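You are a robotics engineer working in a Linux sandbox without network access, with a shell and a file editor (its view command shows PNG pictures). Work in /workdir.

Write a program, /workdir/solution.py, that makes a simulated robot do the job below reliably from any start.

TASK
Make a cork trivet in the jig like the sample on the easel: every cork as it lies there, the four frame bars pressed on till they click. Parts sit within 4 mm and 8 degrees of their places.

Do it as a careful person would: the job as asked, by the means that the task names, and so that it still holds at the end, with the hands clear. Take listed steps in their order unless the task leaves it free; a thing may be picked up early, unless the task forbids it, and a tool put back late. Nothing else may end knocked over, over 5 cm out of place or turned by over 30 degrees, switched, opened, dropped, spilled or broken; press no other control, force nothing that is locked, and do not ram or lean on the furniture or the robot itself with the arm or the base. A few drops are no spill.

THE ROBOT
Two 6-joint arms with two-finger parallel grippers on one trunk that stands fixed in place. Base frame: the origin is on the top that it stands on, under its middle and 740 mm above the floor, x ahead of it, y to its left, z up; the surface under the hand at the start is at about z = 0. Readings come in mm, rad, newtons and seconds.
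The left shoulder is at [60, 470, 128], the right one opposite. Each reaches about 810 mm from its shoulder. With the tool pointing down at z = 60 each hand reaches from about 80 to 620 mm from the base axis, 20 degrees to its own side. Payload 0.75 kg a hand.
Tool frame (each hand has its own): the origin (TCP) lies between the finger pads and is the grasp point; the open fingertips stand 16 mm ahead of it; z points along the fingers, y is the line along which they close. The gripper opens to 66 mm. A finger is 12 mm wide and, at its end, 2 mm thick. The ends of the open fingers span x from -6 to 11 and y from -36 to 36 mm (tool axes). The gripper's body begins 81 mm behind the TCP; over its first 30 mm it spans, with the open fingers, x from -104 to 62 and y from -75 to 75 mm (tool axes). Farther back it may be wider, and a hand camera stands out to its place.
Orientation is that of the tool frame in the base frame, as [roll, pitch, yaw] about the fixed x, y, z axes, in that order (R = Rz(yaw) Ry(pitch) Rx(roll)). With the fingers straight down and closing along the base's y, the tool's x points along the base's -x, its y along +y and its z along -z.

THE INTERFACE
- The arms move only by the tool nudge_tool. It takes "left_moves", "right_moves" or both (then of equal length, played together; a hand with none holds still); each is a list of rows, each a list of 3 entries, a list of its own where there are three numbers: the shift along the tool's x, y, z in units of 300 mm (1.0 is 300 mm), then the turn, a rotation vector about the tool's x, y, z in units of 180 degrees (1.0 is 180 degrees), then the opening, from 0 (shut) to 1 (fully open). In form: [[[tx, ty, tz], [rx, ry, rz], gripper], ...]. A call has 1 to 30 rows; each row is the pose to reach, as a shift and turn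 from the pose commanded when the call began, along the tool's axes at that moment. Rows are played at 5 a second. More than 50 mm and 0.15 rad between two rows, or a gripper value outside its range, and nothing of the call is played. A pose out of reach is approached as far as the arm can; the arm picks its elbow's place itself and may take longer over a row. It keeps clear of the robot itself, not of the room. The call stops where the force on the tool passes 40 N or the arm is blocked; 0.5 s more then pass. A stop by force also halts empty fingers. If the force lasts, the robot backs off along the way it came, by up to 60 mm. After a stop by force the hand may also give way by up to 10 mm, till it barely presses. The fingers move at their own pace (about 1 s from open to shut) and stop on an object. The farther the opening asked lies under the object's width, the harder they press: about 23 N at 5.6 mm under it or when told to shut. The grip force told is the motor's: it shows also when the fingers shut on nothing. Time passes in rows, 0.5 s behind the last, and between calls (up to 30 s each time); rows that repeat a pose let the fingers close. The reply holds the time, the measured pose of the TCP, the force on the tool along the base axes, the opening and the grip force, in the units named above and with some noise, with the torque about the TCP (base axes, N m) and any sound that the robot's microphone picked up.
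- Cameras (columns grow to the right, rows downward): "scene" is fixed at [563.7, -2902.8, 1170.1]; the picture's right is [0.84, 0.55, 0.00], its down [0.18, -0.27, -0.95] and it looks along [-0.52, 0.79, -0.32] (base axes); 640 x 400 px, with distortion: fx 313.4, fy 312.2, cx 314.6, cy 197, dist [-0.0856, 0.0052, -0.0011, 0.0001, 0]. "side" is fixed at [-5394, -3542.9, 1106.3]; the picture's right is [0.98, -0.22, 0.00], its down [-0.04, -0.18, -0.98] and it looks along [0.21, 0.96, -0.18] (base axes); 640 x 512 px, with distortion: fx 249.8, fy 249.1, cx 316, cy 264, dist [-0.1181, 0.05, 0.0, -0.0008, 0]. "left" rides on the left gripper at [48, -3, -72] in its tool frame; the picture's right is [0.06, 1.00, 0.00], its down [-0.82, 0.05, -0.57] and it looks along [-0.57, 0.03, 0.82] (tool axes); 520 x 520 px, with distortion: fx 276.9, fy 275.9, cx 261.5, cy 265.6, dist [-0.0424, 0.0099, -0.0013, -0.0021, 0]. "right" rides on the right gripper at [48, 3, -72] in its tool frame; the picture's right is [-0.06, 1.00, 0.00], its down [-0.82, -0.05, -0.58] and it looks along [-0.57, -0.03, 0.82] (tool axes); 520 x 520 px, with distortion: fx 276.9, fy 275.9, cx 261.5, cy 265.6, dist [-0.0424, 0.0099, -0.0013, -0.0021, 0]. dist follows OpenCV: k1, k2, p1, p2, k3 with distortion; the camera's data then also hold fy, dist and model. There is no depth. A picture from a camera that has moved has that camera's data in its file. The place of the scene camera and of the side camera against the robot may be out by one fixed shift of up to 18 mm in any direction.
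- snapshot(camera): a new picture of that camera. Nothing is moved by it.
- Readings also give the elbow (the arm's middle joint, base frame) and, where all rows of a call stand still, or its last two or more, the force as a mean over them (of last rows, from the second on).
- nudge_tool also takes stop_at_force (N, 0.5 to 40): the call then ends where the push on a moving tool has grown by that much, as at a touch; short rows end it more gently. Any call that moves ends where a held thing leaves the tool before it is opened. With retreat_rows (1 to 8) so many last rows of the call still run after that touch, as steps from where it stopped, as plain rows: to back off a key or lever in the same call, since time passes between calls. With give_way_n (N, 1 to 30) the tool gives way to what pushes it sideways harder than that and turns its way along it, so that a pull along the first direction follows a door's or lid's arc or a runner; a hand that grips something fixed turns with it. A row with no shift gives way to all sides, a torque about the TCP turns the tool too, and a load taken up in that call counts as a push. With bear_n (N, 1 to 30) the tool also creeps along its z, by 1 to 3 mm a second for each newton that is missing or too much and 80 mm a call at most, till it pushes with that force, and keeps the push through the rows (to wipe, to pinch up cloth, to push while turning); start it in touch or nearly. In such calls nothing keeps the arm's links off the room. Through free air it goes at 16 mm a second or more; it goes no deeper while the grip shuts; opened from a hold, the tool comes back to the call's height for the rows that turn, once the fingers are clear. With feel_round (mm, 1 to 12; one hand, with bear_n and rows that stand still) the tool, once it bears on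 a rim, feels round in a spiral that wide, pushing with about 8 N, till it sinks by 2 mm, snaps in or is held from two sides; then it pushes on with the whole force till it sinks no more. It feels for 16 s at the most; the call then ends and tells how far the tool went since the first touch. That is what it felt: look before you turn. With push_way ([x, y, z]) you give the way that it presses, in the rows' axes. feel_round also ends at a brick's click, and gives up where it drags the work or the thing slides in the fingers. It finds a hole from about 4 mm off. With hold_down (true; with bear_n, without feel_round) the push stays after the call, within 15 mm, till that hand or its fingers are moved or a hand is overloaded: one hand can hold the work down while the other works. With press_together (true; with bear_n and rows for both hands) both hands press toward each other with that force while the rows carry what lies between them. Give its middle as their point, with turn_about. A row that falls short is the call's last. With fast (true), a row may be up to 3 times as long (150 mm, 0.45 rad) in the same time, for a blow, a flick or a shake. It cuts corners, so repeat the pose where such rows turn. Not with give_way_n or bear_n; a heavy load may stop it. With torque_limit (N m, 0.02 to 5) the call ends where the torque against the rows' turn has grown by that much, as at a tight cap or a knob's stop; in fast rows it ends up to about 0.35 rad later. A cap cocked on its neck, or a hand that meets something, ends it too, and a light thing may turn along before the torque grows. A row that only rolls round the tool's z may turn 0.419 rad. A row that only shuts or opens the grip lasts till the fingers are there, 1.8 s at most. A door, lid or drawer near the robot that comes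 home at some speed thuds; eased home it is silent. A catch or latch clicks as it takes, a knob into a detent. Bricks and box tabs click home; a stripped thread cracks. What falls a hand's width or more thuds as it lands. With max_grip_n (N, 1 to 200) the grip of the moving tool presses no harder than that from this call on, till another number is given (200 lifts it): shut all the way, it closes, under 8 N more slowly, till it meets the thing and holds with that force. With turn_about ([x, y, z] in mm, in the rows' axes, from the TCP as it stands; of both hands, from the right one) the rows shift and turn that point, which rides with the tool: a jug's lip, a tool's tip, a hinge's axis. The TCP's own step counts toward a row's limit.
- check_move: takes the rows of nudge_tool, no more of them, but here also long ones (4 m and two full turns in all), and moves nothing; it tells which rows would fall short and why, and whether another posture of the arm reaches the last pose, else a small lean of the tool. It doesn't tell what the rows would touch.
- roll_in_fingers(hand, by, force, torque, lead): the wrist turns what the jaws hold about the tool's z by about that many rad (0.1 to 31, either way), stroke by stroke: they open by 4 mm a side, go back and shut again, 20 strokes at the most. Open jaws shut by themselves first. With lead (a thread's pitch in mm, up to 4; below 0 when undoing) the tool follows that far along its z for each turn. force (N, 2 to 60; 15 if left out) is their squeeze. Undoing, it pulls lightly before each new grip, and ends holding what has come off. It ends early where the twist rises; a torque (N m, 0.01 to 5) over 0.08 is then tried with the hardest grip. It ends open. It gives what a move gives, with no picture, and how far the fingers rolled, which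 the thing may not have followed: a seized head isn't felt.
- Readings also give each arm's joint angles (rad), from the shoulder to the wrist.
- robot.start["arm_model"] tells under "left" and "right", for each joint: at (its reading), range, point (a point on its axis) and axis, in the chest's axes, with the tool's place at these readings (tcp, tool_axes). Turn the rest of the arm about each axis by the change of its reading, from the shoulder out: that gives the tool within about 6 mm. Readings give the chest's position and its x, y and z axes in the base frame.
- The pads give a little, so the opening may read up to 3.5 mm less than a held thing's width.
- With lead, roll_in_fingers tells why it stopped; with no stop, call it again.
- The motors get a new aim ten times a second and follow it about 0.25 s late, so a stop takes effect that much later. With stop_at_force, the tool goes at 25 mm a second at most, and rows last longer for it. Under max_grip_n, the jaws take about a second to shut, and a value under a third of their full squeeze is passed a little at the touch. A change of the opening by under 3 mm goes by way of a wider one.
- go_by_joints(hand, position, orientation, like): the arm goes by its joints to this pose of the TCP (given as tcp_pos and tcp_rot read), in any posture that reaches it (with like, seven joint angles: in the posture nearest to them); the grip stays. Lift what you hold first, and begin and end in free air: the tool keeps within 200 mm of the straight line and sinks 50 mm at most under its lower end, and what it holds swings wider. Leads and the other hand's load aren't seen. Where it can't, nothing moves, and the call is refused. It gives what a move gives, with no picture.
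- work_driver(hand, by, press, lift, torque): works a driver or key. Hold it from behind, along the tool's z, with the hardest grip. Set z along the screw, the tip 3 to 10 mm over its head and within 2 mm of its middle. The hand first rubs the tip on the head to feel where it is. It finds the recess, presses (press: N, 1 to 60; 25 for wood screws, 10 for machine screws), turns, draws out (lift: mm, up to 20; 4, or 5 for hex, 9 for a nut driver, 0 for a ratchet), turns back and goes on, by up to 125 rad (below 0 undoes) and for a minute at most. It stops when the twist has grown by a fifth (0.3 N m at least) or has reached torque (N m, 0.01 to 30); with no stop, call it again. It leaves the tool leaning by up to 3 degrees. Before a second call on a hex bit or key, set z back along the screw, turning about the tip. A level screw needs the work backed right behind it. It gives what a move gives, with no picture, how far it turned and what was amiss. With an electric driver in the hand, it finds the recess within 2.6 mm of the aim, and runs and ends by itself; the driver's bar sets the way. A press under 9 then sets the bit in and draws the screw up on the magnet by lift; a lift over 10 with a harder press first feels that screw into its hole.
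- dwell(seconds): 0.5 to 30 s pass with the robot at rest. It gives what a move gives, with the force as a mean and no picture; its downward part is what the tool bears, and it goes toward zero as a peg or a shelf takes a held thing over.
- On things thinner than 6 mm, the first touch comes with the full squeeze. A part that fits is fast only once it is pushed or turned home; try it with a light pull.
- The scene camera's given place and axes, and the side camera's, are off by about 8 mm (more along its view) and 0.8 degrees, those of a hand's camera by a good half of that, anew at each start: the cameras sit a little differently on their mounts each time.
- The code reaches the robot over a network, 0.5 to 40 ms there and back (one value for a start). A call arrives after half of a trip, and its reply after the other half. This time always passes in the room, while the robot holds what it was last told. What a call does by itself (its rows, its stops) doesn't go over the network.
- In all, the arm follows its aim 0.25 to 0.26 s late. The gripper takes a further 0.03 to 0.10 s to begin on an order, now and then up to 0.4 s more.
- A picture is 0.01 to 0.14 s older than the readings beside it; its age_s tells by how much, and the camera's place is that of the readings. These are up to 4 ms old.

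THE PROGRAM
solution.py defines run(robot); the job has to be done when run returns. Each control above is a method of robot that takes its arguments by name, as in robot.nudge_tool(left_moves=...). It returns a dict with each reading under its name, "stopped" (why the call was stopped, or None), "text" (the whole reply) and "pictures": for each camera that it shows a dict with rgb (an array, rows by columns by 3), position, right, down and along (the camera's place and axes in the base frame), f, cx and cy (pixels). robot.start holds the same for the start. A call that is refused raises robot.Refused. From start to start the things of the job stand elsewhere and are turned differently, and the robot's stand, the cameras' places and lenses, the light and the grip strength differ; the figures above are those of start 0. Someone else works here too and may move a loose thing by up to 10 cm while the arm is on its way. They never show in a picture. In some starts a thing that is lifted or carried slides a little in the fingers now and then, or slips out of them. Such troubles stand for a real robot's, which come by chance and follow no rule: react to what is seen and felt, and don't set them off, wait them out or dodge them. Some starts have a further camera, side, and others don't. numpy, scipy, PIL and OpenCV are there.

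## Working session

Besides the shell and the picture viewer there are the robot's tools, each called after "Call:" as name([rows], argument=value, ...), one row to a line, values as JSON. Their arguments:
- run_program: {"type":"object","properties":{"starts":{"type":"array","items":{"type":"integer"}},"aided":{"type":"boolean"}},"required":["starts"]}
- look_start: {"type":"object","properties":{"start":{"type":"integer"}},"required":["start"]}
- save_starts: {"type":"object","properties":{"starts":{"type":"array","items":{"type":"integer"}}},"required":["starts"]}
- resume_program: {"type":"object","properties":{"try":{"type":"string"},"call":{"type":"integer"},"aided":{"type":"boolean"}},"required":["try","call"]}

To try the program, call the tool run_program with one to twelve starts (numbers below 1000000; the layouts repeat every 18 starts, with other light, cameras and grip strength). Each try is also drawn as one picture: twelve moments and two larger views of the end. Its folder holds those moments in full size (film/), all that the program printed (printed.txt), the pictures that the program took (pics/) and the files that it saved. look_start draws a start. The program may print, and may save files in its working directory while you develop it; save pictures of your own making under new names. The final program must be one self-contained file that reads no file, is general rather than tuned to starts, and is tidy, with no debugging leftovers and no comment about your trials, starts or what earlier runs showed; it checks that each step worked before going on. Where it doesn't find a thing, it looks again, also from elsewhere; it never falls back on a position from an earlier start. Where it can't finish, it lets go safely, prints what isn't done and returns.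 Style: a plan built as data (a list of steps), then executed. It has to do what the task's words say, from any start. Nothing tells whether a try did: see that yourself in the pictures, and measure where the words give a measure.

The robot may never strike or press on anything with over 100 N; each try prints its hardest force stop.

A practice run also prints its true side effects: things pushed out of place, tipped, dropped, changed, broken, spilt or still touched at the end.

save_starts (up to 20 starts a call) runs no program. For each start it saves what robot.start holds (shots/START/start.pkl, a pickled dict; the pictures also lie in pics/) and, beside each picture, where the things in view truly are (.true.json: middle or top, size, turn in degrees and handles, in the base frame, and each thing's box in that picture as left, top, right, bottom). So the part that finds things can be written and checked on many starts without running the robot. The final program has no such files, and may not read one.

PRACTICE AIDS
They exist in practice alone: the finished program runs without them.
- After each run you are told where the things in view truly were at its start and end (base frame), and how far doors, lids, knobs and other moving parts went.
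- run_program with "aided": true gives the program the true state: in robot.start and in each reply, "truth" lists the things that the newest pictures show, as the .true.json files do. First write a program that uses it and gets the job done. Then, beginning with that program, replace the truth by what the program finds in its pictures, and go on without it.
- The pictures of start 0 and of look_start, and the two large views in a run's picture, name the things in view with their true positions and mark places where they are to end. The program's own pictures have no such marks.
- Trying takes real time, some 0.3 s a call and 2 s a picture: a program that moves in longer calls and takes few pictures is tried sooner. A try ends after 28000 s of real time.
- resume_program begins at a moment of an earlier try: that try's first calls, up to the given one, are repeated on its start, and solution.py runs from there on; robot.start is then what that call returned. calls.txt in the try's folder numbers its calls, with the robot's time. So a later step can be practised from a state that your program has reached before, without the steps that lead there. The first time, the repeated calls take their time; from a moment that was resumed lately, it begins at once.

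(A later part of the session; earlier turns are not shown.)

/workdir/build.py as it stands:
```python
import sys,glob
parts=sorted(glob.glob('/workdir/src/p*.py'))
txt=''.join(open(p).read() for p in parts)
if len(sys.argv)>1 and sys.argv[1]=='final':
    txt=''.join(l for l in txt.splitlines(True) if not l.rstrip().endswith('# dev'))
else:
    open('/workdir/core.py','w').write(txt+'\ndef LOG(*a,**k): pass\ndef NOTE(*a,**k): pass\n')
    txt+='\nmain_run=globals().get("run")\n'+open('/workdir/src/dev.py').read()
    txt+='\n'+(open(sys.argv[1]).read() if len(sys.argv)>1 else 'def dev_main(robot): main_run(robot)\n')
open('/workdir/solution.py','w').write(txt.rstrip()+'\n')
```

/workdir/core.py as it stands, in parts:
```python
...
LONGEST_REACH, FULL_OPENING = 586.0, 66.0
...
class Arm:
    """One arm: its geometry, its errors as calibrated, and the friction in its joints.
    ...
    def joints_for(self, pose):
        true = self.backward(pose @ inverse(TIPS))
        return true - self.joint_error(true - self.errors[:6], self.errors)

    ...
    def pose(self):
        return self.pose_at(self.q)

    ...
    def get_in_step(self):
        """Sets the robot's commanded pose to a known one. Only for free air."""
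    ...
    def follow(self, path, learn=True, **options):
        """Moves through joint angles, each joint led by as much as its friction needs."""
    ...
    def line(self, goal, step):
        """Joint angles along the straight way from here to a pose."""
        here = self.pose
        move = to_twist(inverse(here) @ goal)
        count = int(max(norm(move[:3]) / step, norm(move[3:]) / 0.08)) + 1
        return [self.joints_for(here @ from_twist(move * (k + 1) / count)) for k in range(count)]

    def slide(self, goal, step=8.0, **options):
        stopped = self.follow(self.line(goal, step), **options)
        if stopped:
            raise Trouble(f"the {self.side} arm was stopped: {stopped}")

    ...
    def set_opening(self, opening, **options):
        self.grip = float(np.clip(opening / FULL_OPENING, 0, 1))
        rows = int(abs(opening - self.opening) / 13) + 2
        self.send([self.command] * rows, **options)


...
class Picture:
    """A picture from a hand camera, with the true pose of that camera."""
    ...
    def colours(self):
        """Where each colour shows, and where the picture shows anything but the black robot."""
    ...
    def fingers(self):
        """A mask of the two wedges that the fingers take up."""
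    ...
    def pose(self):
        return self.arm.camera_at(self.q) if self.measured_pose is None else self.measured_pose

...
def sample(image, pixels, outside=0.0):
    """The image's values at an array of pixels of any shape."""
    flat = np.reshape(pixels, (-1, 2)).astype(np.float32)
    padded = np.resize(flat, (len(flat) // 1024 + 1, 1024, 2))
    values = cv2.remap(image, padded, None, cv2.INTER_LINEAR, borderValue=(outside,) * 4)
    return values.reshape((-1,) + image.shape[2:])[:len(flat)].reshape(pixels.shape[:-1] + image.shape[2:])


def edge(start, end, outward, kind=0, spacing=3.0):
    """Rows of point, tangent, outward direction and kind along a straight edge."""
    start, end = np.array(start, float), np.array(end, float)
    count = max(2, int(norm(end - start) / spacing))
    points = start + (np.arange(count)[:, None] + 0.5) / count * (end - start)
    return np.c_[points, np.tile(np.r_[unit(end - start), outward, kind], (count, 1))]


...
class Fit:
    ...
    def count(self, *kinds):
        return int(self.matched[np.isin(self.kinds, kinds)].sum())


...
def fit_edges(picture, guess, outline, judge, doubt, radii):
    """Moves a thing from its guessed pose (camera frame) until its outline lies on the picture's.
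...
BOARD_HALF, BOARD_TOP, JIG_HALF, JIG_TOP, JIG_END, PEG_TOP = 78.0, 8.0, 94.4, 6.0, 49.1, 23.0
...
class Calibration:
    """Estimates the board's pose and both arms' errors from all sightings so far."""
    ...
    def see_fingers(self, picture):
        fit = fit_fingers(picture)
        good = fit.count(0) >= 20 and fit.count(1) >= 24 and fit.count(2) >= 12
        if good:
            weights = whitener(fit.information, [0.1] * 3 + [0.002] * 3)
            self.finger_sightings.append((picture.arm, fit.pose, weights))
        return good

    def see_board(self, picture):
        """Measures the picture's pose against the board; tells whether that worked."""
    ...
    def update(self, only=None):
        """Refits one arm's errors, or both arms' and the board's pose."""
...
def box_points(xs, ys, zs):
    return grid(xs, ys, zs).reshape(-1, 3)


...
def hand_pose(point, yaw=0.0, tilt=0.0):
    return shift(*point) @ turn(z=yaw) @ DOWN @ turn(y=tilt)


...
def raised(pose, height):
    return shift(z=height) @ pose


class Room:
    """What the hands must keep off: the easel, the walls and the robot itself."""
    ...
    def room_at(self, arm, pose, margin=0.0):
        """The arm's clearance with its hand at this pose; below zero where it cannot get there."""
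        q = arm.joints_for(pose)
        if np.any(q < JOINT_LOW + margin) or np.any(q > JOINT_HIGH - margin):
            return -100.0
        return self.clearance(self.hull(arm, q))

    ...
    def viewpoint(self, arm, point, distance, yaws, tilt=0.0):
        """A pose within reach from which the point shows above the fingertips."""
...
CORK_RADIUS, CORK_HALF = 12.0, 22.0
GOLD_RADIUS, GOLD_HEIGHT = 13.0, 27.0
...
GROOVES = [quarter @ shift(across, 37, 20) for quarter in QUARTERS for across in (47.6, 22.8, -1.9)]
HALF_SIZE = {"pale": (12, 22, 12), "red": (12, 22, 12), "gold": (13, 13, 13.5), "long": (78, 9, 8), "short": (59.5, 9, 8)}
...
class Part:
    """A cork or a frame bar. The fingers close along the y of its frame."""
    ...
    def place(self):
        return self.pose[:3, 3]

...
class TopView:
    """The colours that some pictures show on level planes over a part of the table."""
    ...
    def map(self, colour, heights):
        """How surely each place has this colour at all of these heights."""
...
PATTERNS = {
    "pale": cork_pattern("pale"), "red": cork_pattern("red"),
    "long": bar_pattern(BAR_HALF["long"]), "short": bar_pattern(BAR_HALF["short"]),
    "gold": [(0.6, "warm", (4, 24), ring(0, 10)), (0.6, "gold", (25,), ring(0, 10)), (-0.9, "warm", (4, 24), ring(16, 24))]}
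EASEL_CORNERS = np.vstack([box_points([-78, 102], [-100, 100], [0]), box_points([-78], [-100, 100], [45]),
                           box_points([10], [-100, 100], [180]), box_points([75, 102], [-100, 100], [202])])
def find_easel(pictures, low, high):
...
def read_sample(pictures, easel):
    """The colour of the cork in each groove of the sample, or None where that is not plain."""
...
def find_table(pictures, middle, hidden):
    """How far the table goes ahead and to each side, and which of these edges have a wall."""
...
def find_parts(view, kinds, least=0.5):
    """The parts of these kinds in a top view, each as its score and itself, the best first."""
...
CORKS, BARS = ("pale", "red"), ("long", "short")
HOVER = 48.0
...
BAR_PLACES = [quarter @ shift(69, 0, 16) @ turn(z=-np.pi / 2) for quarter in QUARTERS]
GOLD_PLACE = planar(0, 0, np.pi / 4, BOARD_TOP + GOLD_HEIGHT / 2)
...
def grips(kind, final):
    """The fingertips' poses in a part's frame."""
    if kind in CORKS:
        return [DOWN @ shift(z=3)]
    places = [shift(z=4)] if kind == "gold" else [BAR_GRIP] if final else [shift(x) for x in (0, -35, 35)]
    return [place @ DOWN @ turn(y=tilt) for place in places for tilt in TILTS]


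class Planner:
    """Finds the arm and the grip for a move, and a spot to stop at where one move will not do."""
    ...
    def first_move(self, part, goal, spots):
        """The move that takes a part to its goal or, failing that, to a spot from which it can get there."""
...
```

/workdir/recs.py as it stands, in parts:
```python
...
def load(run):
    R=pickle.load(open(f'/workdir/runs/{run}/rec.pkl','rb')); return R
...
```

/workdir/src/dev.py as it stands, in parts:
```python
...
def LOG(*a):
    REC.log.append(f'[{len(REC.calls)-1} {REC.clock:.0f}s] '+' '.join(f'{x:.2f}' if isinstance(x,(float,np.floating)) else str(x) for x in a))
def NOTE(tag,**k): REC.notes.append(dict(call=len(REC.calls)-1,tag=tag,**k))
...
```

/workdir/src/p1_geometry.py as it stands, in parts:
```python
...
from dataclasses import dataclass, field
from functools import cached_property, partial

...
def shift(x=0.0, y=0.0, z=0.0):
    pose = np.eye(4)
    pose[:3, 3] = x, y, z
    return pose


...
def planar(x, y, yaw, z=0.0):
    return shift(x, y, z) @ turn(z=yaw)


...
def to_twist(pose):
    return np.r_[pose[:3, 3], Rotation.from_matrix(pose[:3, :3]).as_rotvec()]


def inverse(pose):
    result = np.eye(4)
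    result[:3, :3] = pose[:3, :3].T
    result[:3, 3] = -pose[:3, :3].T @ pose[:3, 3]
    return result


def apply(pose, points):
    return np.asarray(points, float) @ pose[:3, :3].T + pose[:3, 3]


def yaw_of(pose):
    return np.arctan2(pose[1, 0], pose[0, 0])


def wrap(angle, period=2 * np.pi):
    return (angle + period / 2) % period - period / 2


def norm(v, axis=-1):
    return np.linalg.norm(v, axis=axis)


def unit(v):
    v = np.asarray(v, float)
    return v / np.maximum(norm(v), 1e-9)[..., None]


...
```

```bash
cd /workdir && cat > src/p7_closeups.py <<'E'
# ---------------------------------------------------------------------------- measuring parts

def arc(centre, first, second, radius, span, outward, kind, count):
    """Edge rows along a circle's arc round its first axis; outward None means away from the centre."""
    angles = np.linspace(-span, span, count)[:, None]
    radial = np.cos(angles) * first + np.sin(angles) * second
    tangent = np.cos(angles) * second - np.sin(angles) * first
    return np.c_[centre + radius * radial, tangent, radial if outward is None else np.tile(outward, (count, 1)),
                 np.full(count, kind)]


def cylinder_sides(eye, axis, radius, half, spacing):
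    """The two lines (kinds 0 and 1) that bound a cylinder as the eye sees it, and the way to the eye."""
    axis = np.array(axis, float)
    flat = eye - (eye @ axis) * axis
    towards, cosine = unit(flat), min(radius / norm(flat), 0.9)
    sideways = np.cross(axis, towards)
    normals = [cosine * towards + s * np.sqrt(1 - cosine ** 2) * sideways for s in (-1, 1)]
    lines = [edge(radius * n - half * axis, radius * n + half * axis, n, kind, spacing) for kind, n in enumerate(normals)]
    return lines, towards, sideways


def cork_outline(eye):
    """A lying cork's sides (kinds 0 and 1) and the upper rims of its ends (2 and 3)."""
    lines, towards, sideways = cylinder_sides(eye, (0, 1, 0), CORK_RADIUS, CORK_HALF - 2, 1.5)
    return np.vstack(lines + [arc([0, s * CORK_HALF, 0], towards, sideways, CORK_RADIUS - 0.5, 1.0, (0, s, 0), kind, 14)
                              for kind, s in ((2, -1), (3, 1))])


def gold_outline(eye):
    """The upright cork's sides (kinds 0 and 1), its foot (2) and the far rim of its top (3)."""
    lines, towards, sideways = cylinder_sides(eye, (0, 0, 1), GOLD_RADIUS, 10, 2.0)
    return np.vstack(lines + [arc([0, 0, -GOLD_HEIGHT / 2], towards, sideways, GOLD_RADIUS, 1.1, None, 2, 18),
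                              arc([0, 0, GOLD_HEIGHT / 2 - 2], -towards, sideways, GOLD_RADIUS, 1.4, None, 3, 22)])


def bar_outline(kind, eye):
    """A bar's silhouette along its sides (kinds 0 and 1) and across its ends (2 and 3)."""
    x, y, z = HALF_SIZE[kind]
    edges = []
    for k, s in enumerate((-1, 1)):
        side, end = (-z if s * eye[1] > y else z), (-z if s * eye[0] > x else z)
        edges += [edge((2 - x, s * y, side), (x - 2, s * y, side), (0, s, 0), k, 2.0),
                  edge((s * x, 1.5 - y, end), (s * x, y - 1.5, end), (s, 0, 0), 2 + k, 1.0)]
    return np.vstack(edges)


def judge_on_table(inside, outside, step, kinds):
    """Warm wood or cork inside, and the table's blue-green outside."""
    strength = (step[..., 1] + step[..., 2] - 2 * step[..., 0]) / outside[..., 1]
    return strength, (inside[..., 1] < 1.1 * inside[..., 0]) & (outside[..., 1] > 1.1 * outside[..., 0]) & (strength > 0.1)


def judge_pale(inside, outside, step, kinds):
    strength = -step[..., 0] / inside[..., 0]
    return strength, (inside[..., 1] > 0.6 * inside[..., 0]) & (inside[..., 2] < 0.9 * inside[..., 1]) & (strength > 0.1)


def judge_red(inside, outside, step, kinds):
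    def redness(colour):
        return (colour[..., 0] + colour[..., 2] - 2 * colour[..., 1]) / (colour.sum(-1) + 20)

    middle = (inside + outside) / 2
    strength = redness(middle - step / 2) - redness(middle + step / 2)
    return strength, (inside[..., 2] > 0.9 * inside[..., 1]) & (inside[..., 1] < 0.7 * inside[..., 0]) & (strength > 0.03)


def outline_of(kind):
    return cork_outline if kind in CORKS else gold_outline if kind == "gold" else partial(bar_outline, kind)


def measure_lying(picture, part):
    """The part's exact pose from a close picture, or None if its outline is not there."""
    judge = {"pale": judge_pale, "red": judge_red}.get(part.kind, judge_on_table)
    doubt = [3, 3, 2.5 if part.kind in CORKS else 0.7, 1e-3, 1e-3, 1e-3 if part.kind == "gold" else 0.1]
    fit = fit_edges(picture, inverse(picture.pose) @ part.pose, outline_of(part.kind), judge, doubt, (7, 4, 2))
    NOTE("lying", kind=part.kind, guess=part.pose, fit=fit.pose, errors=picture.arm.errors.copy())  # dev
    LOG("  lying", part.kind, [fit.count(k) for k in range(4)], to_twist(inverse(part.pose) @ picture.pose @ fit.pose))  # dev
    return Part(part.kind, picture.pose @ fit.pose)


E
sed -i 's/^from functools import cached_property/from functools import cached_property, partial/' src/p1_geometry.py
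cat > src/p9_job.py <<'E'
# ---------------------------------------------------------------------------- the job

@dataclass
class Step:
    """A part of this kind is to sit at this pose on the board."""
    name: str
    kind: str
    place: np.ndarray


def make_plan(colours):
    """Corks first, the inner ones last so that the fingers have room, then the cap and the frame."""
    corners = ("far left", "near left", "near right", "far right")
    sides = ("far", "left", "near", "right")
    plan = [Step(f"the {('outer', 'middle', 'inner')[row]} cork of the {corners[k]} quarter",
                 colours[3 * k + row], GROOVES[3 * k + row]) for row in (1, 0, 2) for k in range(4)]
    plan.append(Step("the gold-capped cork", "gold", GOLD_PLACE))
    return plan + [Step(f"the {sides[k]} frame bar", BARS[k % 2], BAR_PLACES[k]) for k in (1, 3, 0, 2)]


class Job:
    def __init__(self, robot):
        self.arms = [Arm(robot, side) for side in ("left", "right")]
        self.calibration = Calibration(self.arms)
        self.room = Room(self.arms)
        self.planner = Planner(self.room)
        self.active = None
        self.table = None               # the table's least and greatest x and y
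        self.overview = None
        self.loose = []                 # the parts last seen lying about

    @property
    def board(self):
        return self.calibration.board

    # ------------------------------------------------------------------------ moving and looking

    def park(self, arm):
        self.room.travel(arm, hand_pose((330, arm.outward * 400, 280)))

    def travel(self, arm, pose):
        if self.active not in (None, arm):
            self.park(self.active)
        self.active = arm
        self.room.travel(arm, pose)

    def look_from(self, arm, pose):
        """A picture from this pose, or None if the arm cannot get there."""
        if pose is None or self.room.room_at(arm, pose) < 10:
            return None
        self.travel(arm, pose)
        return Picture(arm)

    def overhead_pictures(self, arm, x=290, y=240):
        poses = [hand_pose((x, arm.outward * y, 490), 0, tilt) @ shift(z=215) for tilt in (0.5, 0.05, -0.4)]
        return [picture for picture in (self.look_from(arm, pose) for pose in poses) if picture]

    def get_ready(self):
        """Calibrates both arms, maps the table and reads the sample."""
        for arm in self.arms:
            arm.slide(raised(arm.pose, max(0, 280 - arm.pose[2, 3])), 30)
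            arm.get_in_step()
            self.park(arm)
        pictures = []
        for arm in self.arms:
            side = arm.outward
            pictures += self.overhead_pictures(arm)
            self.calibration.see_fingers(pictures[-2])
            pictures.append(self.look_from(arm, hand_pose((270, side * 70, 270))))
            self.calibration.see_fingers(pictures[-1])
            self.calibration.see_board(pictures[-1])
            for yaw, tilt in ((-1.5, 0), (-0.7, -0.2), (0.9, 0.1)):
                pictures.append(self.look_from(arm, self.room.viewpoint(arm, self.board[:3, 3], 278, [side * yaw], tilt)))
                self.calibration.see_board(pictures[-1])
        self.room.easel = find_easel(pictures, (150, -500), (850, 500))
        edges, self.room.walls = find_table(pictures, self.board[:2, 3], self.hidden)
        self.table = (-80, 20 - edges[2][1]), (edges[0][1], edges[1][1])
        for arm in self.arms[::-1]:
            for yaw in (-0.2, -1.5):
                picture = self.look_from(arm, self.room.viewpoint(arm, self.board[:3, 3], 105, [arm.outward * yaw], 0.1))
                self.calibration.see_board(picture)
        self.calibration.update()
        self.room.easel = find_easel(pictures, (150, -500), (850, 500))
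        self.take_stock(pictures)
        return read_sample(pictures, self.room.easel)

    @property
    def hidden(self):
        return apply(self.room.easel, EASEL_CORNERS)

    def off_board(self, part):
        return np.abs(apply(inverse(self.board), part.place)[:2]).max() > BOARD_HALF + 10

    def take_stock(self, pictures):
        self.overview = TopView(pictures, *self.table, 3, self.hidden)
        self.loose = [part for _, part in find_parts(self.overview, PATTERNS) if self.off_board(part)]
        LOG("stock", [(p.kind[0], *p.place[:2].round().astype(int).tolist()) for p in self.loose])  # dev

    def free_spots(self, kind):
        """Poses on the table with room for such a part and the fingers."""
        view = self.overview
        room = cv2.distanceTransform((view.map("table", (0,)) > 0.6).astype(np.uint8), cv2.DIST_L2, 3) * view.step
        x, y, z = HALF_SIZE[kind]
        outline = box_points(np.linspace(-x, x, 5), [-y, y], [0])
        spots = [planar(*place, z) for place in box_points(range(60, 520, 24), range(-400, 401, 24), np.arange(4) * np.pi / 4)]
        cells = (np.array([apply(spot, outline) for spot in spots]) - view.places[0, 0])[..., 1::-1] / view.step
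        return [spot for spot, gap in zip(spots, sample(room, cells).min(1)) if gap > 24]

    # ------------------------------------------------------------------------ taking and putting

    def settle(self, arm, goal, tolerance):
        """Nudges the hand until it rests this near to a pose; tells whether it does."""
        for attempt in range(7):
            miss = arm.pose[:3, 3] - goal[:3, 3]
            LOG("    settle", attempt, miss, np.degrees(wrap(yaw_of(arm.pose) - yaw_of(goal))))  # dev
            if norm(miss * [1, 1, 0.4]) < tolerance:
                return True
            arm.follow(arm.line(goal, 3.0) + [arm.joints_for(goal)])
        return False

    def sight(self, arm, part):
        """Looks where a part should lie; returns the nearest one of its kind, or None."""
        picture = Picture(arm)
        view = TopView([picture], part.place[:2] - 150, part.place[:2] + 150, 2, self.hidden)
        kinds = BARS if part.kind in BARS else [part.kind]
        seen = [p for _, p in find_parts(view, kinds, 0.4) if p.kind == part.kind and self.off_board(p)]
        if not seen:
            return None
        nearest = min(seen, key=lambda p: norm(p.place - part.place))
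        spin = wrap(yaw_of(nearest.pose) - yaw_of(part.pose), np.pi) * (part.kind != "gold")
        LOG("  sight", nearest.place - part.place, np.degrees(spin))  # dev
        return measure_lying(picture, Part(part.kind, planar(*nearest.place[:2], yaw_of(part.pose) + spin, part.place[2])))

    def take(self, move):
        arm, part = move.arm, move.part
        width = 2 * HALF_SIZE[part.kind][1]
        arm.grip = 1.0
        self.travel(arm, raised(part.pose @ move.grip, HOVER))
        seen = self.sight(arm, part)
        hand = seen.pose @ move.grip
        arm.grip = (width + 12) / FULL_OPENING
        arm.slide(raised(hand, 22), 12)
        self.settle(arm, raised(hand, 22), 1.0)
        arm.slide(hand, 5)
        self.settle(arm, hand, 1.2)
        arm.set_opening(0)
        LOG("  gripped", arm.opening, arm.reading[arm.side + "_finger_force"], arm.pose[:3, 3] - hand[:3, 3])  # dev
        self.loose.remove(part)
        held = inverse(move.grip) if move.final or part.kind in CORKS else inverse(grips(part.kind, False)[0])
        arm.load = Part(part.kind, inverse(move.grip))
        arm.slide(raised(hand, HOVER), 10)
        Picture(arm); NOTE("held", kind=part.kind, guess=arm.load.pose, errors=arm.errors.copy())  # dev

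    def put(self, move):
        arm = move.arm
        kind = arm.load.kind
        hand = move.goal @ inverse(arm.load.pose)
        self.travel(arm, raised(hand, HOVER))
        picture = Picture(arm)
        before = picture.pose
        ok = self.calibration.see_board(picture)
        NOTE("over", kind=kind, guess=arm.load.pose, errors=arm.errors.copy(), board=self.board)  # dev
        LOG("  board", ok, picture.pose[:3, 3] - before[:3, 3], "opening", arm.opening)  # dev
        if kind in CORKS and move.final:
            hand = shift(*1.0 * unit(move.goal[:3, 1] * (move.goal[:3, 1] @ (move.goal - self.board)[:3, 3]))) @ hand
        arm.slide(raised(hand, 18), 10)
        self.settle(arm, raised(hand, 18), 0.6)
        Picture(arm); NOTE("low", kind=kind, guess=arm.load.pose, errors=arm.errors.copy(), board=self.board)  # dev
        arm.slide(raised(hand, 0.5 if kind != "gold" else 4), 4)
        LOG("  down", arm.pose[:3, 3] - hand[:3, 3])  # dev
        arm.set_opening(2 * HALF_SIZE[kind][1] + 5)
        LOG("  let go", arm.opening, arm.pose[:3, 3] - hand[:3, 3])  # dev
        arm.load = None
        arm.slide(raised(hand, 20), 5)
        arm.grip = 1.0
        arm.slide(raised(hand, HOVER), 10)
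        arm.set_opening(FULL_OPENING)
        Picture(arm); NOTE("placed", kind=kind, guess=move.goal, errors=arm.errors.copy(), board=self.board)  # dev
        if not move.final:
            self.loose.append(Part(kind, planar(*move.goal[:2, 3], yaw_of(move.goal), HALF_SIZE[kind][2])))

    def carry_out(self, step):
        goal = self.board @ step.place
        while True:
            parts = sorted((p for p in self.loose if p.kind == step.kind), key=lambda p: norm(p.place - goal[:3, 3]))
            move = self.planner.first_move(parts[0], goal, self.free_spots(step.kind))
            LOG(step.name, step.kind, move.arm.side, move.cost, move.final, move.part.place)  # dev
            self.take(move)
            self.put(move)
            if move.final:
                return


E
cat > d2.py <<'E'
def dev_main(robot):
    job=Job(robot); colours=job.get_ready(); plan=make_plan(colours)
    for step in plan[:13]: job.carry_out(step)
    a=job.active
    job.look_from(a,job.room.viewpoint(a,job.board[:3,3],150,[0],0.2)); NOTE('all',errors=a.errors.copy(),board=job.board)
    job.park(a)
    NOTE('state',errors=[a.errors for a in job.arms],band=[a.band for a in job.arms],board=job.board,easel=job.room.easel,walls=job.room.walls)
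E
python build.py d2.py && python -c "import core"
```

```text
(no output)
```

Call:
run_program(starts=[8], aided=true)

```text
start 8: the program ran to its end; ended at 444 s after 341 calls; force stops 0; side effects: none; picture: runs/014_start8/film.png
truly, at the start (base frame, mm): red cork middle [294.0, -273.0, 18.0], turned 10.0 degrees; red cork middle [283.0, -210.0, 18.0], turned 10.0 degrees; red cork middle [239.0, -283.0, 18.0], turned 10.0 degrees; red cork middle [228.0, -220.0, 18.0], turned 10.0 degrees; long frame bar middle [377.0, 302.0, 8.0], turned -76.0 degrees; long frame bar middle [500.0, 236.0, 8.0], turned 153.0 degrees; short frame bar middle [517.0, -281.0, 8.0], turned 46.0 degrees; short frame bar middle [397.0, -306.0, 8.0], turned 50.0 degrees; sample trivet middle [518.0, -108.0, 98.0], turned -88.0 degrees; trivet board middle [270.0, 0.0, 12.0], turned -90.0 degrees; cork rest middle [196.0, 246.0, 5.0], turned -92.0 degrees; cork rest middle [262.0, -247.0, 5.0], turned -80.0 degrees
truly, at the end (base frame, mm): pale cork middle [317.0, 38.0, 20.0], turned 0.0 degrees; red cork middle [246.0, -38.0, 20.0], turned 0.0 degrees; pale cork middle [222.0, -39.0, 20.0], turned 0.0 degrees; pale cork middle [267.0, 37.0, 20.0], turned 0.0 degrees; red cork middle [293.0, 36.0, 20.0], turned 0.0 degrees; pale cork middle [271.0, -38.0, 20.0], turned 0.0 degrees; pale cork middle [232.0, 47.0, 20.0], turned -90.0 degrees; red cork middle [307.0, -24.0, 20.0], turned 90.0 degrees; pale cork middle [307.0, -47.0, 20.0], turned -90.0 degrees; pale cork middle [228.0, -3.0, 20.0], turned -90.0 degrees; red cork middle [233.0, 22.0, 20.0], turned 90.0 degrees; pale cork middle [170.0, 345.0, 18.0], turned -2.0 degrees;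 long frame bar middle [377.0, 302.0, 8.0], turned -76.0 degrees; long frame bar middle [500.0, 236.0, 8.0], turned 153.0 degrees; short frame bar middle [517.0, -281.0, 8.0], turned 46.0 degrees; short frame bar middle [397.0, -306.0, 8.0], turned 50.0 degrees
```

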